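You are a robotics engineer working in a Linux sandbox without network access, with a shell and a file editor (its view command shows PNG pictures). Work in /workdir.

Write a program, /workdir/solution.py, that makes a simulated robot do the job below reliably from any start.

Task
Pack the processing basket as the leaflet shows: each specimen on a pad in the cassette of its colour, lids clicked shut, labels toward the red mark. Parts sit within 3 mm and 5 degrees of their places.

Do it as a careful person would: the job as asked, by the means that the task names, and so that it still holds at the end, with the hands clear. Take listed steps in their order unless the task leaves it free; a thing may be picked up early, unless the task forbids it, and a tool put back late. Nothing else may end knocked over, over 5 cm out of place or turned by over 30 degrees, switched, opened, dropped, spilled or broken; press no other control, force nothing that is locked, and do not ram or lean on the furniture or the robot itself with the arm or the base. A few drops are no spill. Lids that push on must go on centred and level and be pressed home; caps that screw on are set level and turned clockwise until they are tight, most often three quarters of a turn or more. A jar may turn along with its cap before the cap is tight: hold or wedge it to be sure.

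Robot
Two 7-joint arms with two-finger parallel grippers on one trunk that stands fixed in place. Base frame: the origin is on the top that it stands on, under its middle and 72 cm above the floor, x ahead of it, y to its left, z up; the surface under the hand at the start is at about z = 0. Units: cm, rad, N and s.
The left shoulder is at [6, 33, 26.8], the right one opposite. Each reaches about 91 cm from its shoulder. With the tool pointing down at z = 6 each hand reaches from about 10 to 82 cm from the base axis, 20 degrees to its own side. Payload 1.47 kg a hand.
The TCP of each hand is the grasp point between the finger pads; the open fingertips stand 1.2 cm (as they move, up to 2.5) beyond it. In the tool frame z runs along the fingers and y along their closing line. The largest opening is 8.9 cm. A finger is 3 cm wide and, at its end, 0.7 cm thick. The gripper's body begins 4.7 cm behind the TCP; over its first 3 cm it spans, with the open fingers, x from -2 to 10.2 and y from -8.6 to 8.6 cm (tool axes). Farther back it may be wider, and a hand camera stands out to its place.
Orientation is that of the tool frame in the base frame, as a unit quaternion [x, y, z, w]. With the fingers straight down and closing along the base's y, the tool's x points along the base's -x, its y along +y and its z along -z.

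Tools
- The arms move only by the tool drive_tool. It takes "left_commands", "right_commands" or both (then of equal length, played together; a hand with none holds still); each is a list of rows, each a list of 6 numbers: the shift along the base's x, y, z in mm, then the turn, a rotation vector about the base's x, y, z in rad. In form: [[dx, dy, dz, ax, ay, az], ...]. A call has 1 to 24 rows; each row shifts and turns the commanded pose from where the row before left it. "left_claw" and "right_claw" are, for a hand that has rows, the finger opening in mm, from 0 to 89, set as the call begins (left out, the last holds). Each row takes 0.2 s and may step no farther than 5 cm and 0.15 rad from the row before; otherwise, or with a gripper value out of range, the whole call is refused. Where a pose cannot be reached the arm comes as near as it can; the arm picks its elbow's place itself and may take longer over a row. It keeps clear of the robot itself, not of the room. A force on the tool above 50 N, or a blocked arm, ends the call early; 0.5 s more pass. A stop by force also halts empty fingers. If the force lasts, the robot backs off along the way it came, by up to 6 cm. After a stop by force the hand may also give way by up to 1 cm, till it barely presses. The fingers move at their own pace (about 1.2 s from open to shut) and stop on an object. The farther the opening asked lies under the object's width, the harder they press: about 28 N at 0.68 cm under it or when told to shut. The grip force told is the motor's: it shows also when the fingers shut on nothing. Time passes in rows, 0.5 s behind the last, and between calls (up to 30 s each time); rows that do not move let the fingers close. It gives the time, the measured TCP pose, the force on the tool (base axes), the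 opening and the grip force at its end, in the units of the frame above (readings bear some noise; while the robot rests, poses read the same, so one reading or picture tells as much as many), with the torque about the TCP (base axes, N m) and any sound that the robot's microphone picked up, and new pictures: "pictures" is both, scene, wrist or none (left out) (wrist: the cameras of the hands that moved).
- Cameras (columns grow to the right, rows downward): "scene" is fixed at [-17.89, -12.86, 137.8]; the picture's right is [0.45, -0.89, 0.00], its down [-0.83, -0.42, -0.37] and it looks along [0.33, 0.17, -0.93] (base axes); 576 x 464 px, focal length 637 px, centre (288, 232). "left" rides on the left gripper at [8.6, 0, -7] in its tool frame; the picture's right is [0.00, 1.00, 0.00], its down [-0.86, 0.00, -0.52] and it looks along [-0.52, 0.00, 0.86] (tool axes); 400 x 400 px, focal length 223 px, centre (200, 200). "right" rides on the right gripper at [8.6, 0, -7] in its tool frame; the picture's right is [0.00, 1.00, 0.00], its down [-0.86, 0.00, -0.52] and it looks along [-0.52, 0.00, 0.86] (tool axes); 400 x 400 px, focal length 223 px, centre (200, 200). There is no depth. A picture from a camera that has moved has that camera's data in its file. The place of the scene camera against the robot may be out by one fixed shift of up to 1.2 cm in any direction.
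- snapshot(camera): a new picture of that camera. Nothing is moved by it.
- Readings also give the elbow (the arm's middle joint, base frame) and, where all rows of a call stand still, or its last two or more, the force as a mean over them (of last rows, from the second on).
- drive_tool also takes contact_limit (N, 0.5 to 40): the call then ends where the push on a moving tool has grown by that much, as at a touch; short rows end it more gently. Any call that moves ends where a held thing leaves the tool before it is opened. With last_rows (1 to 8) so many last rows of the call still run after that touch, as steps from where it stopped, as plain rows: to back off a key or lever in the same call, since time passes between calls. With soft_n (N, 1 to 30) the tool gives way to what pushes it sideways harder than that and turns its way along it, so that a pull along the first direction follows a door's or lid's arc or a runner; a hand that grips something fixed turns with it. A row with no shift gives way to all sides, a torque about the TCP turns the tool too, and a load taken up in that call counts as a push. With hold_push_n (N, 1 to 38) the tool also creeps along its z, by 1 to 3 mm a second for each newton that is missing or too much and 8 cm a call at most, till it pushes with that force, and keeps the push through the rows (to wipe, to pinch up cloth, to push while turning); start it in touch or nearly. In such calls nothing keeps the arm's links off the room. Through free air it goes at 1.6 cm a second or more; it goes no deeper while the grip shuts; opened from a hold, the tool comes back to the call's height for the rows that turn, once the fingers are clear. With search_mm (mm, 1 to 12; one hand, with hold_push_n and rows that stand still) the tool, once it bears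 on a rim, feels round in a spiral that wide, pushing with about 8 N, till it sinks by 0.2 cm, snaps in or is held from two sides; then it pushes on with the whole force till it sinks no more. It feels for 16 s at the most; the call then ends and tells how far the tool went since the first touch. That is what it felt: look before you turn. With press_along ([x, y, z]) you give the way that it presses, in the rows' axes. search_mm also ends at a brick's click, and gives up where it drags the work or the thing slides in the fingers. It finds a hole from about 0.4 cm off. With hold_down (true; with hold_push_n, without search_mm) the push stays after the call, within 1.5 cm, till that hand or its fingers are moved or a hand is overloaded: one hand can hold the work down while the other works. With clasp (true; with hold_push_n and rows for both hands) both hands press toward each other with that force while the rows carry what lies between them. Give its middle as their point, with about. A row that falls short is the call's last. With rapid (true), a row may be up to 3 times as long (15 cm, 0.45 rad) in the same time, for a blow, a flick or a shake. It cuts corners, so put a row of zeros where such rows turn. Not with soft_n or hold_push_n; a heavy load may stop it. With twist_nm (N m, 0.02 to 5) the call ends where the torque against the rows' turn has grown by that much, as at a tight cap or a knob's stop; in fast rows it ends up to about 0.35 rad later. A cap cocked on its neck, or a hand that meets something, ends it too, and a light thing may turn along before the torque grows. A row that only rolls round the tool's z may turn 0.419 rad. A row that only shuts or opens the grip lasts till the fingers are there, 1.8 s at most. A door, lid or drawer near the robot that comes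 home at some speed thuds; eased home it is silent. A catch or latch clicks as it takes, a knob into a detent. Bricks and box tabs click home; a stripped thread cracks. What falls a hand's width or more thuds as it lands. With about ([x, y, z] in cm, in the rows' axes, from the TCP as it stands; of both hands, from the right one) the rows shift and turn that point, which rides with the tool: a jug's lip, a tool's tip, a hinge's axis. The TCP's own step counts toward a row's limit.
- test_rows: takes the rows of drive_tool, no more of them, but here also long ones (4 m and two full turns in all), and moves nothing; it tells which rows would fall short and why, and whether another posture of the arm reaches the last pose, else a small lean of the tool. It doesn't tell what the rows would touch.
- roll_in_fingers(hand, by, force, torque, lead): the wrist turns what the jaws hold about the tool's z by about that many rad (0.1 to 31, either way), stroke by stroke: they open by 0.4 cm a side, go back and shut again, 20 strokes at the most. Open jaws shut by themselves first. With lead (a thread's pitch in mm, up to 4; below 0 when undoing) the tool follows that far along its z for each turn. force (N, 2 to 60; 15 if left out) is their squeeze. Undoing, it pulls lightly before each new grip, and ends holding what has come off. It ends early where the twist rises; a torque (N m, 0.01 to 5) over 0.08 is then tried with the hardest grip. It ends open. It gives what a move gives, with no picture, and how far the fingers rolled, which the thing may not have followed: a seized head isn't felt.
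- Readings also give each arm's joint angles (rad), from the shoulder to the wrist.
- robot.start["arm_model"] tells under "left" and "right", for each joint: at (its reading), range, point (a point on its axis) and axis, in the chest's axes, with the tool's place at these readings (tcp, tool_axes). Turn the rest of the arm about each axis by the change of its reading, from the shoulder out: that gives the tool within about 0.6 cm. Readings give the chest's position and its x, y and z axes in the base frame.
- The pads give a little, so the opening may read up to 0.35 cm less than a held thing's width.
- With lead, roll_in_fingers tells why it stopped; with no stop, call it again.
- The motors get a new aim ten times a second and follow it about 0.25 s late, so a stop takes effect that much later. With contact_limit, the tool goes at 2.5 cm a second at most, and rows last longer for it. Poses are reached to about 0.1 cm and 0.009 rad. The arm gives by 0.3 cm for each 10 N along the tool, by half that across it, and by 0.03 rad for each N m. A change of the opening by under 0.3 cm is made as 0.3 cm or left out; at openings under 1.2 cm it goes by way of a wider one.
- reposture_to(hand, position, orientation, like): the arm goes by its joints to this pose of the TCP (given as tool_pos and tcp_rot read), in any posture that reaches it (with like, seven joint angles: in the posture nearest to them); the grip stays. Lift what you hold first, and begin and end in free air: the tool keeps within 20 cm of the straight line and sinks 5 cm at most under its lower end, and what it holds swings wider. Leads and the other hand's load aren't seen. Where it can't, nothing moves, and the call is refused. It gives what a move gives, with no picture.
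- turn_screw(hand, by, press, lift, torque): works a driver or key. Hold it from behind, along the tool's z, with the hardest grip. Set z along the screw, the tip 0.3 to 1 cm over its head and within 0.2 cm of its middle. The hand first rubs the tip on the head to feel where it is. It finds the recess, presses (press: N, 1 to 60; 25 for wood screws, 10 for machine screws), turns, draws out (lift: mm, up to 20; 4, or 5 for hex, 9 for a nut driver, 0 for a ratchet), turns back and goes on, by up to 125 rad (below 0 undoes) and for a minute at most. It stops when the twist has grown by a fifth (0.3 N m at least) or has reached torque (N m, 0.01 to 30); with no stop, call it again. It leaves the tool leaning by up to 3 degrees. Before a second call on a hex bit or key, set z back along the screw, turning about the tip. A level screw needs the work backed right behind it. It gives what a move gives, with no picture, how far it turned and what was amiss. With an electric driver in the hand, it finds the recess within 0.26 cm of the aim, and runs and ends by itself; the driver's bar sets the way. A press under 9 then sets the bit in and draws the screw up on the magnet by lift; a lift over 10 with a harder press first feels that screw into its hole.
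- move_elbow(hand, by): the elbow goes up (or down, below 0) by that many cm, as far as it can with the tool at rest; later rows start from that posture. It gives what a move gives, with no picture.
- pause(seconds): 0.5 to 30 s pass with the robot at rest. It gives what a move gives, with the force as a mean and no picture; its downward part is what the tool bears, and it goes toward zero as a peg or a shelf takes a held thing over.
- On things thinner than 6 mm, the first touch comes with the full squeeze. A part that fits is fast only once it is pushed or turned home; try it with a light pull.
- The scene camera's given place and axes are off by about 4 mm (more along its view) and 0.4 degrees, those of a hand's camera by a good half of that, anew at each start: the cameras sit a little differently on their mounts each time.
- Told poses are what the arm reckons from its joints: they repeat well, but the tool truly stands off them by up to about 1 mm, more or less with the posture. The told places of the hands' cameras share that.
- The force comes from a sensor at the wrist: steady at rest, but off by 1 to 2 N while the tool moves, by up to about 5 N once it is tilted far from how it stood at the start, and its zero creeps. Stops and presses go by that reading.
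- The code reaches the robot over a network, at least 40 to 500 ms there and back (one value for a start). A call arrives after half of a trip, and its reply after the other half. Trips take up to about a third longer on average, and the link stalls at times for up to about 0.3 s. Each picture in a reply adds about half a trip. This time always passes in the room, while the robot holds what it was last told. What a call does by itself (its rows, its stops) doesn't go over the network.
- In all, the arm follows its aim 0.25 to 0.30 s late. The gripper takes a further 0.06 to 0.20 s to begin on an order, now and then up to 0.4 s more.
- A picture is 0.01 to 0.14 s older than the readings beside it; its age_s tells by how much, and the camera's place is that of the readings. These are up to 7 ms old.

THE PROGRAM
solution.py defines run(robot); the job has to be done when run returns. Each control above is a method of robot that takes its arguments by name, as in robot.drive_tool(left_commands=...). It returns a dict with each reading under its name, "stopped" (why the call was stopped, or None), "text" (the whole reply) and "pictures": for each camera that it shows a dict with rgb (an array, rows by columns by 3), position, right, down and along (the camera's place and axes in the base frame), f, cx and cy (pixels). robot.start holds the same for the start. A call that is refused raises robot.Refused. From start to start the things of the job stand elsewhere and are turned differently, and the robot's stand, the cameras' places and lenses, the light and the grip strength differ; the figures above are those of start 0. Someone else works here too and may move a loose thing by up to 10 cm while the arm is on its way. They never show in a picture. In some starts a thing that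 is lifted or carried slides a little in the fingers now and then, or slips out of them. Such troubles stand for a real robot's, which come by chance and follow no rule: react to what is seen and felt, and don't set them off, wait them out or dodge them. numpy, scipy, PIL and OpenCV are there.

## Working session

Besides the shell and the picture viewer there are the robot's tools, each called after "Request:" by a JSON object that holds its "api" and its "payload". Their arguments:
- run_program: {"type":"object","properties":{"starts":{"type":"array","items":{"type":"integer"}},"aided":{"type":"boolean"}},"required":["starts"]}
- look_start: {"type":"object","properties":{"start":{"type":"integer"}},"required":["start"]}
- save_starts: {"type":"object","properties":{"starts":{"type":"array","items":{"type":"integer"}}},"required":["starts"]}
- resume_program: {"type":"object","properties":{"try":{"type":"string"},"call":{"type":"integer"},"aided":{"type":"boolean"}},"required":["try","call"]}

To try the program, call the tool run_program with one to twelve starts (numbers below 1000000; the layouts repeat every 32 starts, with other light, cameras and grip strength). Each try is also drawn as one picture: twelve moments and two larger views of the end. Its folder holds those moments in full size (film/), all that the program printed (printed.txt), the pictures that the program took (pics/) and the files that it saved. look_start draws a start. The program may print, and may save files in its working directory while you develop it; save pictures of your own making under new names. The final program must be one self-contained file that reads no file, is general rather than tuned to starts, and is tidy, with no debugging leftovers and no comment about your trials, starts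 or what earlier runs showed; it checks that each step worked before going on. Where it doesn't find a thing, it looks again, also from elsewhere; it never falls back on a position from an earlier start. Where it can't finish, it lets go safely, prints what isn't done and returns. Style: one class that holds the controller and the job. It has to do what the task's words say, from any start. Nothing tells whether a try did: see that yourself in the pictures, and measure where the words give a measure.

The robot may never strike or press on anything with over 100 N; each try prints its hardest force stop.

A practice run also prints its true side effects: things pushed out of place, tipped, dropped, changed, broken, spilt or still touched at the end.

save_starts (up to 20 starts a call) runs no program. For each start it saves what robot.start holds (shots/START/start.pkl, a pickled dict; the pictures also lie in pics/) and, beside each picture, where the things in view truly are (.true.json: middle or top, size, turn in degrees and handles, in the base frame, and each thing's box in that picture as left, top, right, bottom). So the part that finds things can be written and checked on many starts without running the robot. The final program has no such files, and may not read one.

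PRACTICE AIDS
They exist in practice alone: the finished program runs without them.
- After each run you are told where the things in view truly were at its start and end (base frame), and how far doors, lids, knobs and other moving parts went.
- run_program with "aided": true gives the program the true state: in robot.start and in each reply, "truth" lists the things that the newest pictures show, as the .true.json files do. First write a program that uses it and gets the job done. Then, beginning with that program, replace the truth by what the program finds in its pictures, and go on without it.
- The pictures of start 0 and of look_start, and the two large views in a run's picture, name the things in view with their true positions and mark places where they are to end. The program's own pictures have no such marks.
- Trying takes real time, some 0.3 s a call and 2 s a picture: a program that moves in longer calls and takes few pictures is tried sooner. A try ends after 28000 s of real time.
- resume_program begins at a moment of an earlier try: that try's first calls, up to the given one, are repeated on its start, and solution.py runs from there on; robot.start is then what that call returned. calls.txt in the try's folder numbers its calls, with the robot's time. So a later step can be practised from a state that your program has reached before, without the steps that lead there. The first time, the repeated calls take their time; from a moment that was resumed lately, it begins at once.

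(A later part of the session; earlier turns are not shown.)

```bash
cd /workdir && cat dev/debug.py && wc -l dev/main.py && cat dev/ev.sh
```

```text
# ======== development harness ========
import pickle, time, traceback
np.set_printoptions(precision=2, suppress=True, linewidth=200)
LOG = open('log.txt', 'w')
def log(*a): print(*a, file=LOG, flush=True)
def loud(*a): log('*', *a)
def shout(*a): log('*', *a); print(*a)
def fmt(T): return '[%.2f %.2f %.2f y%.1f t%.1f]' % (*T[:3, 3], np.degrees(yaw_of(T)), np.degrees(tilt_of(T)))
NAMES = {'basket': 'processing', 'tier': 'upper tier', 'cover': 'basket cover', 'cassette': 'large cassette', 'lid': 'cassette lid', 'pad': 'biopsy', 'specimen': 'inked', 'standing specimen': 'inked', 'upturned lid': 'cassette lid', 'upturned cassette': 'large cassette'}
class Spy:
    def __init__(s, robot): s.r = robot; s.Refused = robot.Refused; s.start = robot.start; s.n = 0; s.truth = None; s.pic = None; s.refused = 0
    def __getattr__(s, name):
        f = getattr(s.r, name)
        def call(**kw):
            try: r = f(**kw)
            except s.Refused as e:
                s.refused += 1; log('  #%d REFUSED' % s.n, name, str(e)[:60], kw.get('hand'), np.round(kw.get('position', 0), 1), np.round(kw.get('like', 0), 1), 'from', np.round(s.owner.joints(kw['hand']), 1) if 'hand' in kw else ''); raise
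            s.n += 1
            if name == 'snapshot': s.truth = r.get('truth'); s.pic = r['pictures'][kw['camera']]
            elif name == 'test_rows':
                if 'every row' not in r['text']: log('  #%d test' % s.n, r['text'][:150].replace('\n', ' '))
            else:
                h = kw.get('hand') or ('left' if 'left_commands' in kw else 'right')
                if name == 'move_elbow': log('  #%d elbow' % s.n, h, s.owner.state[h + '_elbow'], '->', r[h + '_elbow'], np.round(r[h + '_joint angles'], 1), 't', r['t'], r['text'][:70].replace('\n', ' '))
                if r['stopped'] or r.get('heard') or 'short' in r['text'] or h + '_claw' in kw or 'hold_push_n' in kw:
                    log('  #%d' % s.n, name[:5], h, 't', r['t'], r[h + '_tool_pos'], 'F', r[h + '_force'], 'w', r[h + '_width'], r[h + '_finger_force'], 'q', np.round(r[h + '_joint angles'], 1), r.get('heard') or '', (r['stopped'] or '').replace('the force on the tool changed by as much as was asked', 'TOUCH').split('; the commanded')[0][:140], r['text'][:200] if 'short' in r['text'] else '')
            return r
        return call
class Debug(BasketPacker):
    def __init__(s, robot):
        super().__init__(Spy(robot)); s.robot.owner = s; s.views = []; s.nv = 0; s.t0 = time.time(); s.lastfit = ''; s.seats = []; s.step = ''; s.events = []
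    def flush(s):
        if s.views: pickle.dump(s.views, open('views%03d.pkl' % (s.nv - len(s.views)), 'wb')); s.views = []
    def true(s, kind, pose):
        c = [t for t in s.robot.truth or [] if NAMES[kind] in t['name']]
        if not c: return ''
        t = min(c, key=lambda t: norm(np.array(t['centre']) - carry(pose, (0, 0, SHAPES[kind].size[2] / 2))))
        d = carry(pose, (0, 0, SHAPES[kind].size[2] / 2 if kind != 'basket' else 3.85)) - t['centre']
        return 'err %s yaw %.1f tilt %s' % (d, np.degrees(wrap(yaw_of(pose) - np.radians(t['yaw']), SHAPES[kind].period)), t['tilt'])
    def true_seat(s, kind, target):
        T = s.robot.truth or []
        c = [t for t in T if NAMES[kind] in t['name']]; b = [t for t in T if NAMES['basket'] in t['name']]
        if not c or not b: return None
        B = upright(*b[0]['centre'][:2], 0, np.radians(b[0]['yaw']))
        if abs(wrap(yaw_of(B) - yaw_of(s.basket))) > 1: return 'BASKET FLIPPED'
        G = B @ upright(np.sign(target[0, 3]) * 4.1 * (kind not in PLATES), CAVITY_Y * (kind in ('pad', 'specimen', 'lid')), target[2, 3] + SHAPES[kind].size[2] / 2)
        t = min(c, key=lambda t: norm(t['centre'] - G[:3, 3]))
        if norm(t['centre'] - G[:3, 3]) > 2.2: return None
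        return np.r_[carry(inv(G), t['centre']), np.degrees(wrap(np.radians(t['yaw']) - yaw_of(G), SHAPES[kind].period)) * (kind != 'specimen'), t['tilt']]
    def look(s, hand):
        v = super().look(hand); v.n = s.nv; s.nv += 1
        pic = dict(s.robot.pic); pic['rgb'] = cv2.imencode('.png', pic['rgb'])[1]
        s.views.append(dict(hand=hand, pic=pic, truth=s.robot.truth, state={k: x for k, x in s.state.items() if k.startswith(hand)}, mount=s.mount.get(hand), excess=dict(s.excess), call=s.robot.n, basket=s.basket, tray_yaw=s.tray_yaw, bench=s.bench,
                            packed=[(p.kind, p.colour, p.pose) for p in s.packed], sightings=[(p.kind, p.colour, p.pose) for p in s.sightings],
                            held=s.held and (s.held.kind, s.held.colour, s.held.pose), grasp=s.held and vars(s.held.grasp)))
        if len(s.views) >= 60: s.flush()
        return v
    def detect(s, view, item, centre, radius):
        r = super().detect(view, item, centre, radius); log('  v%d detect' % view.n, item.kind, item.colour, radius, [fmt(p) for p in r]); return r
    def inspect(s, view, item):
        r = super().inspect(view, item); (log if r else loud)('  v%d inspect' % view.n, s.step, r, fmt(item.pose), s.true(item.kind, item.pose), s.lastfit); return r
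    def examine(s, item):
        t = time.time(); p = item.pose; r = super().examine(item); loud('  v%d examine' % (s.nv - 1), s.step, fmt(p), '->', r and fmt(item.pose), 'UPTURNED' * (' ' in item.kind), s.true(item.kind, item.pose), '%ds' % (time.time() - t)); return r
    def hover(s, item, *a):
        t = time.time(); r = super().hover(item, *a)
        if r: h, g = item.hand, item.grasp; (log if g.proper else loud)('  hover #%d' % s.robot.n, s.step, h, g.spot, 'cost %.1f' % g.cost, fmt(s.aim[h]), np.round(s.joints(h), 1), '%ds' % (time.time() - t))
        else: loud('  hover FAILED #%d' % s.robot.n, s.step, fmt(item.pose), '%ds' % (time.time() - t))
        return r
    def close_on(s, *a):
        r = super().close_on(*a)
        if not r: loud('  close_on failed #%d' % s.robot.n, s.step, s.lastfit)
        return r
    def set_aside(s):
        item = s.held; super().set_aside(); loud('  set aside #%d' % s.robot.n, s.step, fmt(item.pose), item.astray and 'ASTRAY' or '')
    def find_spots(s, hand, item):
        if hand in item.spots: return
        t = time.time(); super().find_spots(hand, item); r = item.spots[hand]; loud('  v%d spots' % (s.nv - 1), s.step, hand, len(r), [fmt(p) for p in r[:1]], '%ds' % (time.time() - t))
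    def neighbours(s, *a):
        t = time.time(); r = super().neighbours(*a); (loud if r else log)('  around', [(p.kind, fmt(p.pose)) for p in r], '%ds' % (time.time() - t)); return r
    def make_room(s, *a):
        r = super().make_room(*a); loud('  make_room #%d' % s.robot.n, s.step, r); return r
    def glide(s, hand, *a):
        n = s.robot.refused; r = super().glide(hand, *a)
        if s.robot.refused > n and s.step: loud('  refused #%d' % s.robot.n, s.step, bool(s.held))
        return r
    def fit(s, views, *a, **k):
        r = super().fit(views, *a, **k); s.lastfit = '(%d/%d)' % (r.count, r.probes)
        if len(views) > 1 and a[2] is LOOSE and len(a) > 3: log('  v%d both' % views[1].n, fmt(r.pose), s.true(a[0][0].kind, r.pose), s.lastfit)
        return r
    def lock(s, *a, **k):
        r = super().lock(*a, **k); s.lastfit = '(%d/%d)' % (r.count, r.probes); return r
    def track_basket(s, view, *a, **k):
        before = s.basket; r = super().track_basket(view, *a, **k); (loud if apart(before, s.basket) > 1.5 and s.step else log)('  v%d basket' % view.n, r, fmt(s.basket), s.true('basket', s.basket), s.lastfit); return r
    def solve_mount(s, hand, *a):
        r = super().solve_mount(hand, *a); log('  mount', hand, r, s.mount[hand][:3, 3], turn_of(s.mount[hand]) * 1000, fmt(s.basket), s.true('basket', s.basket)); return r
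    def gauge(s, hand, v):
        r = super().gauge(hand, v); (log if r else loud)('  gauge', hand, r, round(s.excess[hand], 3), s.mount[hand][:3, 3]); return r
    def measure_hold(s, view, *a):
        r = super().measure_hold(view, *a); slip = s.held.pose @ s.held.grasp.pose
        (loud if tilt_of(slip) > 0.06 or norm(slip[:3, 3]) > 0.45 else log)('  v%d hold' % view.n, s.step, fmt(slip), s.true(r.kind, r.pose), s.lastfit); return r
    def lower(s, item, goal):
        n = s.robot.n; r = super().lower(item, goal); (log if r and s.robot.n - n < 9 else loud)('  lower', s.step, r, s.robot.n - n, (s.tool(item.hand) - s.release_pose(item, s.basket @ goal))[:3, 3]); return r
    def press(s, item, *a):
        r = super().press(item, *a); (log if r and item.kind == 'lid' else loud)('  press #%d' % s.robot.n, s.step, r); return r
    def slide(s, item, goal):
        loud('  slide #%d' % s.robot.n, s.step, fmt(inv(goal) @ item.pose), s.true_seat(item.kind, s.goal)); super().slide(item, goal)
    def view_seat(s, item):
        r = super().view_seat(item); (log if r else loud)('  v%d seat' % (s.nv - 1), s.step, r, fmt(s.offset(item, s.goal)), s.true(item.kind, item.pose), s.lastfit); return r
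    def note(s, e):
        loud('SETBACK #%d v%d' % (s.robot.n, s.nv), s.step, e); s.events.append('%s %s' % (s.step, ' '.join(str(e).split()[2:5])))
    def install(s, kind, colour, target):
        s.goal = target; s.step = '%d:%s' % (len(s.packed), kind); log('== %s %s #%d t=%s real=%d' % (s.step, colour, s.robot.n, s.state['t'], time.time() - s.t0))
        super().install(kind, colour, target)
        e = s.true_seat(kind, target); log('  TRUE', s.step, e); s.seats.append((s.step, e))
def run(robot):
    d = Debug(robot)
    try: d.run()
    except Exception: shout(traceback.format_exc()[-700:])
    E = [(k, e) for k, e in d.seats if e is not None]
    if d.events: print(d.events)
    if E and not any(isinstance(e, str) for _, e in E):
        print('worst true:', [(k, e.round(2).tolist()) for k, e in sorted(E, key=lambda x: -max(norm(x[1][:3]) / 0.3, abs(x[1][3]) / 5, x[1][4] / 5))[:2]])
    elif E: print(E[0])
    shout(np.array(list(d.excess.values())), 'calls', d.robot.n, 'refused', d.robot.refused, 'views', d.nv, 'real', int(time.time() - d.t0))
    d.flush()
1559 dev/main.py
#!/bin/bash
for d in /workdir/runs/$1_*; do echo "-- ${d##*start}"; grep "^\*" $d/log.txt | grep -v -E "calls|spots|set aside|hover #|around|refused .* False|True (9|10) \[|left the fingers" | cut -c3-128 | head -${2:-10}; done
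```

```bash
cd /workdir && sed -n 1,520p dev/main.py
```

```text
"""Packs the processing basket: two tiers of cassettes, each with pad, specimen and lid, then the cover.

Lengths are in cm, angles in rad. A pose is a 4x4 matrix; a part's frame lies in the middle of its underside.
"""
from contextlib import ExitStack, contextmanager, suppress
from itertools import islice, product, tee
from types import SimpleNamespace as Record

import cv2
import numpy as np
from numpy.linalg import inv, norm
from scipy.optimize import least_squares
from scipy.spatial.transform import Rotation


def frame(shift=(0, 0, 0), turn=(0, 0, 0)):
    pose = np.eye(4)
    pose[:3, :3] = cv2.Rodrigues(np.array(turn, float))[0]
    pose[:3, 3] = shift
    return pose


def upright(x, y, z, yaw=0.0):
    return frame((x, y, z), (0, 0, yaw))


def raised(pose, dz):
    return upright(0, 0, dz) @ pose


def at_height(pose, z):
    return raised(pose, z - pose[2, 3])


def levelled(pose):
    return upright(*pose[:3, 3], yaw_of(pose))


def carry(pose, points):
    return np.asarray(points) @ pose[:3, :3].T + pose[:3, 3]


def turn_of(pose):
    return Rotation.from_matrix(pose[:3, :3]).as_rotvec()


def yaw_of(pose):
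    return np.arctan2(-pose[0, 1], pose[1, 1])


def lean_of(tool):
    return turn_of(inv(levelled(tool) @ DOWN) @ tool)


def tilt_of(pose):
    return np.arccos(min(1.0, abs(pose[2, 2])))


def apart(a, b):
    return norm(a[:2, 3] - b[:2, 3])


def best_of(matches):
    """The pose of the best among (score, pose) matches."""
    return max(matches, key=lambda match: match[0])[1]


def distinct(matches, gap):
    """The (score, pose) matches that have no better one within the gap, the best first."""
    best = []
    for score, pose in sorted(matches, key=lambda match: -match[0]):
        if all(apart(pose, other) > gap for _, other in best):
            best.append((score, pose))
    return best


def wrap(angle, period=2 * np.pi):
    return (angle + period / 2) % period - period / 2


def finger_tip(opening):
    """How far the fingertips stand beyond the TCP: the fingers swing on 5.5 cm links."""
    return np.sqrt(5.5 ** 2 - (opening / 2 - 0.89) ** 2) - 3.0


def pierce(pose, boxes, points, rays):
    """For each box and each ray from a point: at which multiples of the ray it enters and leaves the box."""
    points, rays = carry(inv(pose), points), rays @ pose[:3, :3] + 1e-9
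    crossings = (boxes.reshape(-1, 1, 3, 2) - points[..., None]) / rays[..., None]
    return crossings.min(3).max(2), crossings.max(3).min(2)


def cuts(pose, boxes, points, ends):
    """Which of the lines from points to ends run through a box."""
    enter, leave = pierce(pose, boxes, points, ends - points)
    return ((enter < leave) & (leave > 0.004) & (enter < 1)).any(0)


def mirrored(*boxes):
    """Boxes (x0, x1, y0, y1, z0, z1) with their mirror images in x and y."""
    return sorted({(*sorted((a * x0, a * x1)), *sorted((b * y0, b * y1)), z0, z1)
                   for x0, x1, y0, y1, z0, z1 in boxes for a in (1, -1) for b in (1, -1)})


def holes(z):
    return [(side * (1.8 + 0.95 * i), 0.95 * j, z, 0.185, 0.185)
            for side in (-1, 1) for i in range(8) for j in range(-3, 4)]


def slots(y, z):
    return [(0.4 * i - 1.8, y + 1.8 * j, z, 0.075, 0.65) for i in range(10) for j in (-1, 0, 1)]


def rack(z):
    """Floor, walls and ribs of a tier whose floor lies at z."""
    return mirrored((-9.4, 9.4, -4.15, 4.15, z - 0.3, z - 0.02), (-9.4, 9.4, 3.85, 4.15, z, z + 2.25),
                    (9.1, 9.4, -4.15, 4.15, z, z + 2.25), (1.1, 1.4, 2.65, 3.85, z, z + 1.3),
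                    (6.8, 7.1, 2.65, 3.85, z, z + 1.3))


def shape(size, solids, marks=(), hull=(), cell=0.2, step=6, period=np.pi, noise=0.3):
    """solids hide what lies behind them, marks are dark (x, y, z, half x, half y), hull gives the coloured outline;
    cell and step (degrees) set the grain of the coarse search, period is the turn after which it fits again,
    noise is the scatter of its marks or outline in pixels."""
    return Record(size=np.array(size), solids=np.array(solids), marks=np.reshape(marks, (-1, 5)),
                  hull=np.reshape(hull, (-1, 3)), cell=cell, step=np.radians(step), period=period, noise=noise)


CASSETTE_SIDE = ((3.75, 0), (3.75, 1.7), (-2.45, 1.7), (-3.75, 0.35), (-3.75, 0))
RIM = [(1.87 * np.cos(a), 1.87 * np.sin(a)) for a in np.arange(24) * np.pi / 12]
SHAPES = {
    'basket': shape((18.8, 8.3, 4.0),
                    rack(1.8) + mirrored((-0.35, 0.35, 2.35, 3.05, 1.8, 7.7), (-9.9, 9.9, -4.8, 4.8, 0, 0.6)),
                    holes(1.8), cell=0.95 / 8, step=2),
    'tier': shape((18.8, 8.3, 2.6), rack(0.3), holes(0.3), cell=0.95 / 8, step=2),
    'cover': shape((18.8, 8.3, 2.8), [(-9.4, 9.4, -4.15, 4.15, 0, 0.28), (-2, 2, -0.65, 0.65, 0.3, 2.8)], holes(0.3),
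                   cell=0.95 / 8, step=2),
    'cassette': shape((5.2, 7.5, 1.7),
                      [(2.3, 2.6, -2.45, 3.75, 0, 1.7), (-2.6, -2.3, -2.45, 3.75, 0, 1.7),
                       (-2.6, 2.6, 3.45, 3.75, 0, 1.7), (-2.6, 2.6, -2.45, -2.15, 0, 1.7),
                       (-2.6, 2.6, -3.1, -2.45, 0, 1.0), (-2.6, 2.6, -3.75, 3.75, 0, 0.18)], slots(0.65, 0.2),
                      [(x, y, z) for x in (-2.6, 2.6) for y, z in CASSETTE_SIDE], period=2 * np.pi),
    'lid': shape((5.2, 6.2, 0.6), [(-2.6, 2.6, -3.1, 3.1, 0.2, 0.58)], slots(0, 0.63), cell=0.1, step=3),
    'pad': shape((4.4, 5.4, 0.4), [(-2.2, 2.2, -2.7, 2.7, 0, 0.4)],
                 hull=[(x, y, z) for x in (-2.2, 2.2) for y in (-2.7, 2.7) for z in (0.12, 0.4)], noise=0.5),
    'specimen': shape((3.8, 3.8, 0.7), [(-1.7, 1.7, -1.7, 1.7, 0, 0.7)],
                      hull=[(x, y, z) for x, y in RIM for z in (0, 0.7)], step=360, period=2 * np.pi, noise=1.5),
    'standing specimen': shape((0.7, 3.8, 3.8), [(-0.35, 0.35, -1.7, 1.7, 0, 3.8)],
                               hull=[(x, y, z + 1.9) for y, z in RIM for x in (-0.35, 0.35)], noise=0.8),
    'upturned cassette': shape((5.2, 7.5, 1.7), [(-2.6, 2.6, -3.75, 3.75, 0, 1.7)],
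                               hull=[(x, y, 1.7 - z) for x in (-2.6, 2.6) for y, z in CASSETTE_SIDE]),
    'upturned lid': shape((5.2, 6.2, 0.3), [(-2.6, 2.6, -3.1, 3.1, 0, 0.3)],
                          hull=[(x, y, 0.3) for x in (-2.6, 2.6) for y in (-3.1, 3.1)]),
}
UPTURNED = {'cassette': 'upturned cassette', 'lid': 'upturned lid'}
TUMBLED = {**UPTURNED, 'specimen': 'standing specimen'}

# Hue (typical, from, to) and saturation (from, to).
COLOURS = {'orange': (24, 8, 36, 0.5, 2), 'yellow': (48, 36, 72, 0.45, 2), 'green': (135, 75, 168, 0.22, 2),
           'teal': (191, 170, 203, 0.3, 2), 'blue': (214, 203, 240, 0.28, 2), 'red': (358, 335, 372, 0.4, 2),
           'tan': (28, 8, 50, 0.17, 0.56)}

# across: the tool's yaw on the part; width and length of what the fingers hold; tips: fingertip height over the
# underside; room: extra opening to come down with; squeeze: opening asked under the width; rests: heights of the
# table, a tray and the part's own stand; entry: height over its place where it is still clear of the basket;
# play: height under which it has gone in; press: height of the face to press or slide it home by.
GRIPS = {
    'cassette': Record(across=np.pi / 2, width=5.2, length=7.5, tips=0.7, room=0.7, squeeze=0.7, rests=(0, 0.4),
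                       entry=2.9, play=1.1, press=0.2),
    'pad': Record(across=np.pi / 2, width=4.4, length=5.4, tips=0.15, room=1.0, squeeze=0.5, rests=(0, 0.4, 1.1),
                  entry=1.3, play=0.3, press=0.4),
    'specimen': Record(across=np.pi / 2, width=3.8, length=3.8, tips=0.25, room=1.2, squeeze=0.35,
                       rests=(0, 0.4, 0.9), entry=1.3, play=0.3, press=0.7),
    'lid': Record(across=np.pi / 2, width=5.2, length=6.2, tips=0.22, room=1.0, squeeze=0.7, rests=(0, 0.4, 1.1),
                  entry=1.3, play=0.3, press=0.7),
    'tier': Record(across=0, width=8.3, length=18.8, tips=1.1, room=0.6, squeeze=0.7, rests=(0, 0.4),
                   entry=4.6, play=3.0, press=0.3),
    'cover': Record(across=0, width=1.3, length=4.0, tips=1.1, room=1.4, squeeze=0.7, rests=(0, 0.4),
                    entry=2.0, play=0.7, press=2.8),
    'upturned cassette': Record(across=np.pi / 2, width=5.2, length=7.5, tips=0.7, room=1.0, squeeze=0.7,
                                rests=(0, 0.4), press=1.7),
    'upturned lid': Record(across=np.pi / 2, width=5.2, length=6.2, tips=0.05, room=1.0, squeeze=0.7,
                           rests=(0, 0.4, 1.1), press=0.3),
    'standing specimen': Record(across=np.pi / 2, width=0.7, length=3.8, tips=1.5, room=1.6, squeeze=0.25,
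                                rests=(0, 0.4), press=3.8),
}
INLAYS = ('pad', 'specimen')
PLATES = ('tier', 'cover')

# The leaflet's steps: kind, colour, and x and z of the place in the basket, whose red mark lies at -y.
# For what goes into or onto a cassette, z counts from that cassette's underside.
LEAFLET = [step
           for floor, colours, plate in ((1.8, ('yellow', 'green'), ('tier', None, 0, 4.0)),
                                         (4.3, ('blue', 'orange'), ('cover', None, 0, 6.6)))
           for step in [(kind, {'pad': 'teal', 'lid': None}.get(kind, colour), x, z)
                        for kind, z in (('cassette', floor), ('pad', 0.27), ('specimen', 0.67), ('lid', 1.4))
                        for colour, x in zip(colours, (-4.1, 4.1))] + [plate]]
CAVITY_Y = 0.65

HANDS = ('left', 'right')
DOWN = frame(turn=(0, np.pi, 0))
FLANK = ((0.7, 0), (1.1, 2.5), (1.5, 3.6), (2, 4.3), (2.6, 4.9), (3.2, 5.5), (3.8, 5.8))  # finger's back: out, up
NUDGES = [(0, 0)] + [(0.085 * ring * np.sin(a), 0.085 * ring * np.cos(a))
                     for ring in (1, 2, 3) for half in np.arange(3 * ring) * np.pi / 3 / ring
                     for a in (half, half + np.pi)]
LEANS = (0, -0.2, 0.2, -0.35, 0.4, -0.6, 0.6, 0.8)
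TRAVEL_Z = 13.0
BENCH = ((-31, 35), (-65, 43))  # the part of the table that is worked on: x and y about the middle between the trays
LEVEL = (1.0, 1.0, 0.06, 0.004, 0.004, 0.1)  # slack of a fit for what stands level at a known height
FIXED = (0.02, 0.02, 0.02, 0.004, 0.004, 0.004)
LOOSE = (1.0, 1.0, 0.6, 0.1, 0.1, 0.1)
ASKEW = (1.0, 1.0, 1.0, 0.3, 0.3, 0.3)


def part(kind, colour=None, pose=np.eye(4), astray=False, stuck=False):
    """astray: it may lie at any height and slant near the pose; stuck: it has to be taken away from there;
    lost: it was not found there; spots: where each hand could put it down; around: the loose parts next to it."""
    return Record(kind=kind, colour=colour, shape=SHAPES[kind], pose=pose, astray=astray, stuck=stuck, lost=False,
                  spots={}, around=[])


def traced(item):
    """A part as it is best fitted: by its marks if it has any, or else by its coloured outline."""
    return [part(item.kind, None if len(item.shape.marks) else item.colour)]


def guises(kind, colour, pose=np.eye(4)):
    """The part right way up and, if it may look different after a fall, like that."""
    return [part(kind, colour, pose)] + ([part(TUMBLED[kind], colour or 'white', pose)] if kind in TUMBLED else [])


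class Setback(Exception):
    """A step did not work."""


class BasketPacker:
    def __init__(self, robot):
        self.robot = robot
        self.state = dict(robot.start)
        self.arms = robot.start['arm_model']
        self.excess = dict.fromkeys(HANDS, 0.0)  # how far each hand truly stands over its told height
        self.aim = {hand: self.tool(hand) for hand in HANDS}
        self.mount = {hand: np.eye(4) for hand in HANDS}
        self.parked = set()
        self.barred = {hand: [] for hand in HANDS}
        self.held = None                # the part in the fingers; its pose is in the tool frame
        self.clicked = False            # whether the part last taken has snapped home
        self.bench = None
        self.basket = None
        self.packed = [part('basket')]  # poses in the basket's frame, from the bottom up
        self.sightings = []             # loose parts as last seen
        self.tray_yaw = 0.0

    # ------------------------------------------------------------------ kinematics

    @staticmethod
    def other(hand):
        return HANDS[hand == 'left']

    def tool(self, hand):
        told = frame(self.state[hand + '_tool_pos'], Rotation.from_quat(self.state[hand + '_tcp_rot']).as_rotvec())
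        return raised(told, self.excess[hand])

    def width(self, hand):
        return self.state[hand + '_width']

    def joints(self, hand):
        return np.array(self.state[hand + '_joint angles'])

    def polar(self, hand, pose):
        """Distance and bearing of a pose from the hand's shoulder."""
        x, y = pose[:2, 3] - self.arms[hand]['point'][0][:2]
        return np.hypot(x, y), np.arctan2(y, x)

    def outward(self, hand, distance, bearing, z):
        """The tool pointing down at a place about the shoulder, its camera away from it."""
        x, y, _ = self.arms[hand]['point'][0]
        return upright(x, y, z, bearing) @ upright(distance, 0, 0, np.pi) @ DOWN

    def twist(self, hand, pose):
        return wrap(yaw_of(pose) - self.polar(hand, pose)[1] - np.pi)

    def roll_sense(self, hand):
        arm = self.arms[hand]
        return -np.sign(np.dot(arm['axis'][6], arm['tool_axes'][2]))

    def forward(self, hand, joints):
        arm = self.arms[hand]
        link, points, axes = frame(self.state['chest position']), [], []
        for point, axis, angle in zip(arm['point'], arm['axis'], joints - arm['at']):
            points.append(carry(link, point))
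            axes.append(link[:3, :3] @ axis)
            link = link @ frame(point, np.multiply(axis, angle)) @ frame(np.negative(point))
        tool = frame(arm['tcp'])
        tool[:3, :3] = np.transpose(arm['tool_axes'])
        return link @ tool, np.array(points), np.array(axes)

    def inverse(self, hand, pose, joints):
        """Joint angles for the pose near the given ones, or None. The elbow is drawn inward near the walls and
        where the arm is folded tight; with the wrist turned over it goes to the side that spares the forearm's roll."""
        low, high = np.transpose(self.arms[hand]['range']) + [[0.02], [-0.02]]
        joints, wrist = np.clip(joints, low, high), self.wrist(joints)
        distance, bearing = self.polar(hand, pose)
        aside = upright(0, 0, 0, bearing)[:3, 1] * (wrist or -1) * self.roll_sense(hand)
        for count in range(40):
            tool, points, axes = self.forward(hand, joints)
            offset = (points[3] - points[0]) @ aside
            lack = 10 - distance / 9 - offset if wrist else max(self.bulge(hand, points, axes), 22 - distance - offset)
            error = np.r_[(pose - tool)[:3, 3] / 30, turn_of(pose @ inv(tool)), lack / 30]
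            if abs(error[:6]).max() < 2e-3:
                return joints
            elbow = np.cross(axes, points[3] - points) @ aside * (np.arange(7) < 3) * (count < 7 and lack != 0)
            jacobian = np.c_[np.cross(axes, tool[:3, 3] - points) / 30, axes, elbow / 30].T
            for _ in range(2):
                step = jacobian.T @ np.linalg.solve(jacobian @ jacobian.T + 1e-4 * np.eye(7), error)
                jacobian = jacobian * ~((joints <= low) & (step < 0) | (joints >= high) & (step > 0))
            joints = np.clip(joints + step / max(1, 2 * abs(step).max()), low, high)
        return None

    def posture(self, hand, pose, wrist):
        """Joint angles with the elbow up, or None. wrist is 0 for the usual posture and 1 or -1 for those
        with the wrist turned over, which reach closer to the shoulder."""
        sense, (distance, bearing) = self.roll_sense(hand), self.polar(hand, pose)
        aside = wrist * min(distance / 13, 2.6)
        seed = (aside - sense * bearing, -0.5 * abs(wrist), -aside, 2.3, 2.6 * wrist, -0.8 if wrist else 0.8)
        roll = wrap(sense * (yaw_of(pose) - yaw_of(self.forward(hand, np.r_[seed, 0])[0])))
        for last in (roll, -roll)[:1 + (abs(roll) > 2.7)]:
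            joints = self.inverse(hand, pose, seed + (last,))
            if joints is not None and self.wrist(joints) == wrist:
                return joints
        return None

    @staticmethod
    def wrist(joints):
        return int(np.sign(joints[4])) if joints[5] < 0 else 0

    def plans(self, hand, poses):
        """(strain, joint angles at the first pose) for each posture that serves all the poses, the easiest first.
        The wrist never turns over with a part in the fingers."""
        plans, now = [], self.wrist(self.joints(hand))
        for wrist in (now,) if self.held else (0, 1, -1):
            postures = [self.posture(hand, pose, wrist) for pose in poses]
            if all(joints is not None for joints in postures):
                strain = max(3 * abs(np.sin(joints[4] - 2.6 * wrist)) + 3 * max(0, 1.2 - joints[3])
                             + 4 * (abs(joints[0]) > 2.9) + (abs(joints[6]) > 2.9)
                             + self.bulge(hand, *self.forward(hand, joints)[1:]) / 3 for joints in postures)
                plans.append((strain + 0.8 * abs(wrist) + 0.2 * (wrist != now), postures[0]))
        return sorted(plans, key=lambda plan: plan[0])

    def overhang(self, pose, points=((0, 0, 0), (10, 0, -6))):
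        """How far points in a frame, or else the tool and its camera, stand out beyond the trays toward the walls."""
        return max(0, (carry(inv(self.bench) @ pose, points)[:, :2] - (40, 43)).max())

    def bulge(self, hand, points, axes):
        """The overhang of the elbow's housing, which sits on the arm's outer side."""
        return self.overhang(np.eye(4), [points[3] + 6.5 * self.roll_sense(hand) * axes[3]])

    def crowding(self, hand, pose):
        """How near the tool comes to the robot, the table and the walls; its camera is best on the robot's side."""
        own, other = (self.arms[side]['point'][0][:2] for side in (hand, self.other(hand)))
        back, camera = carry(pose, [(0, y, -8.5) for y in (0, -3, 3)])[:, :2], carry(pose, (10, 0, -6))[:2]
        lowest = carry(pose, [(x, y, -4.7) for x, y in ((10, -3), (10, 3), (-3, -7), (-3, 7))])[:, 2].min()
        room = min(norm(camera - post) for post in ((0, 0), own))
        shoulder, trunk = (norm(back - post, axis=1).min() for post in (own, (0, 0)))
        if min(shoulder - 12.9, trunk - 7, norm(back[0] - other) - 18, room - 9, lowest - 2.5) < 0 or pose[2, 2] > -0.6:
            return np.inf
        return ((max(0, 17 - room) + max(0, 28 - norm(back[0] - other))) / 2 + max(0, norm(back[0] - own) - 45) / 6
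                + self.overhang(pose) / 2 + norm(camera) / 50 + 6 * tilt_of(pose) ** 2)

    def strain(self, hand, *poses):
        """How awkward it is for the hand to serve the poses with one posture."""
        crowding = sum(self.crowding(hand, pose) for pose in poses)
        plans = crowding < np.inf and self.plans(hand, poses)
        return crowding + plans[0][0] if plans else np.inf

    # ------------------------------------------------------------------ motion

    @staticmethod
    def between(start, goal, step=3.5):
        """Poses along a straight line."""
        shift, turn = (goal - start)[:3, 3], turn_of(goal @ inv(start))
        count = max(1, int(np.ceil(max(norm(shift) / step, norm(turn) / 0.14))))
        return [frame(start[:3, 3] + shift * k, turn * k) @ frame(turn=turn_of(start))
                for k in np.arange(1, count + 1) / count]

    def rows(self, hand, path):
        return [np.r_[(b - a)[:3, 3] * 10, turn_of(b @ inv(a))].tolist() for a, b in zip([self.aim[hand]] + path, path)]

    def arrive(self, hand, reply, goal):
        """Takes in the reply to a move; False if it ended early."""
        self.state.update(reply)
        self.clicked |= 'snap' in (reply.get('heard') or '')
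        self.parked.discard(hand)
        whole = not reply['stopped'] and 'short' not in reply['text']
        self.aim[hand] = goal if whole and goal is not None else self.tool(hand)
        self.check_hold(hand)
        return whole

    def drive(self, hand, path, **options):
        for first in range(0, len(path), 24):
            piece = path[first:first + 24]
            reply = self.robot.drive_tool(**{hand + '_commands': self.rows(hand, piece)}, **options)
            if not self.arrive(hand, reply, None if 'hold_push_n' in options else piece[-1]):
                return False
        return True

    def move(self, hand, *goals, step=3.5):
        path = [pose for a, b in zip((self.aim[hand], *goals), goals) for pose in self.between(a, b, step)]
        if not self.drive(hand, path + path[-1:]) and self.state['stopped']:
            raise Setback(f'the {hand} hand was stopped on its way')

    def feel(self, hand, goal, step=0.1, force=3):
        """Moves slowly to the goal; True if something is touched before, twice at the same place."""
        touched = None
        while not self.drive(hand, self.between(self.aim[hand], goal, step), contact_limit=force):
            left = norm((goal - self.tool(hand))[:3, 3])
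            if touched is not None and left > touched - 0.15:
                return True
            touched = left
        return False

    def set_opening(self, hand, opening):
        if abs(self.width(hand) - min(8.9, opening)) > 0.15:
            self.drive(hand, [self.aim[hand]], **{hand + '_claw': min(89.0, opening * 10)})

    def reachable(self, hand, path):
        rows = self.rows(hand, path)
        return not rows or 'fall short' not in self.robot.test_rows(**{hand + '_commands': rows})['text']

    def swing(self, hand, joints, goal=None):
        """Goes straight by the joints; False if that is refused or was blocked before."""
        if any(norm((joints - barred)[:6]) < 0.2 for barred in self.barred[hand]):
            return False
        goal = self.forward(hand, joints)[0] if goal is None else goal
        position = goal[:3, 3] - (0, 0, self.excess[hand])
        try:
            reply = self.robot.reposture_to(hand=hand, position=position.tolist(), like=joints.tolist(),
                                            orientation=Rotation.from_matrix(goal[:3, :3]).as_quat().tolist())
        except self.robot.Refused:
            return False
        before = self.joints(hand)
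        if not self.arrive(hand, reply, goal):
            if 'blocked' in reply['text']:
                self.barred[hand].append(joints)
                self.swing(hand, before)
            raise Setback(f'the {hand} hand was stopped on its way')
        return True

    def route(self, hand, start, end, depth=4):
        """Joint angles to pass between two postures, so that the tool neither tips nor sinks on its way."""
        poses = [self.forward(hand, joints)[0] for joints in np.linspace(start, end, 5)]
        course = np.array([(*lean_of(pose), pose[2, 3]) for pose in poses])
        even = np.linspace(course[0], course[-1], 5)
        if depth and (norm((course - even)[:, :3], axis=1).max() > (0.025 if self.held else 0.1)
                      or course[:, 3].min() < even[:, 3].min() - 0.5):
            level = at_height(levelled(poses[2]), max(course[2, 3], even[2, 3])) @ DOWN @ frame(turn=even[2, :3])
            if (middle := self.inverse(hand, level, (start + end) / 2)) is not None:
                return self.route(hand, start, middle, depth - 1) + [middle] + self.route(hand, middle, end, depth - 1)
        return []

    def glide(self, hand, joints, goal=None):
        return all(self.swing(hand, way) for way in self.route(hand, self.joints(hand), joints)) \
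            and self.swing(hand, joints, goal)

    def turn_wrist(self, hand, wrist):
        """Changes the wrist's posture in small steps near the shoulder, where the tool has room to swing."""
        while (now := self.wrist(self.joints(hand))) != wrist:
            gate = self.outward(hand, 22, np.clip(self.polar(hand, self.aim[hand])[1], -0.4, 0.4), TRAVEL_Z + 3)
            ends = [self.posture(hand, gate, side) for side in (now, 0 if now else wrist)]
            if not (self.glide(hand, ends[0]) and all(self.swing(hand, way) for way in np.linspace(*ends, 4)[1:])):
                return False
        return True

    def stand_off(self, hand, joints):
        """For a posture that leans or is close to the shoulder, goes to an upright one in which the hand can turn."""
        pose = self.forward(hand, joints)[0]
        distance, bearing = self.polar(hand, pose)
        if distance < 20 or tilt_of(pose) > 0.3:
            clear = self.outward(hand, np.clip(distance, 23, 52), bearing, pose[2, 3])
            if (joints := self.inverse(hand, clear @ upright(0, 0, 0, -self.twist(hand, pose)), joints)) is not None:
                self.glide(hand, joints)

    def above(self, pose, least=0):
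        """The tool drawn back along its axis until it is clear of everything."""
        height = TRAVEL_Z + 5 * tilt_of(pose) + 2 * bool(self.held and self.held.kind in PLATES)
        return pose @ upright(0, 0, -max(least, (height - pose[2, 3]) / np.cos(tilt_of(pose))))

    def centred(self, hand, pose):
        """The tool, turned as it is, at the position of a pose."""
        return frame((pose - self.aim[hand])[:3, 3]) @ self.aim[hand]

    def rise(self, hand, least=0):
        goal = self.above(self.aim[hand], least)
        if goal[2, 3] > self.aim[hand][2, 3] + 0.2:
            self.move(hand, goal)

    def travel(self, hand, goal, then=(), later=()):
        """Goes to a pose above everything, in a posture that also serves for the poses that follow then and later."""
        for _, joints in self.plans(hand, [goal, *then, *later]):
            self.rise(hand)
            if abs(joints - self.joints(hand))[4:].max() > 0.8:
                self.stand_off(hand, self.joints(hand))
                if not self.turn_wrist(hand, self.wrist(joints)):
                    continue
                self.stand_off(hand, joints)
            if self.glide(hand, joints, goal) and self.reachable(hand, list(then)):
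                return True
        return False

    def park(self, hand):
        """Takes the hand as far to its own side as the walls allow."""
        if hand not in self.parked:
            side = 1 if hand == 'left' else -1
            poses = [self.outward(hand, 26, side * bearing, 30) for bearing in np.arange(0.5, -0.6, -0.1)]
            self.travel(hand, min(poses, key=self.overhang))
            self.parked.add(hand)

    def make_way(self, hand):
        self.park(self.other(hand))
```

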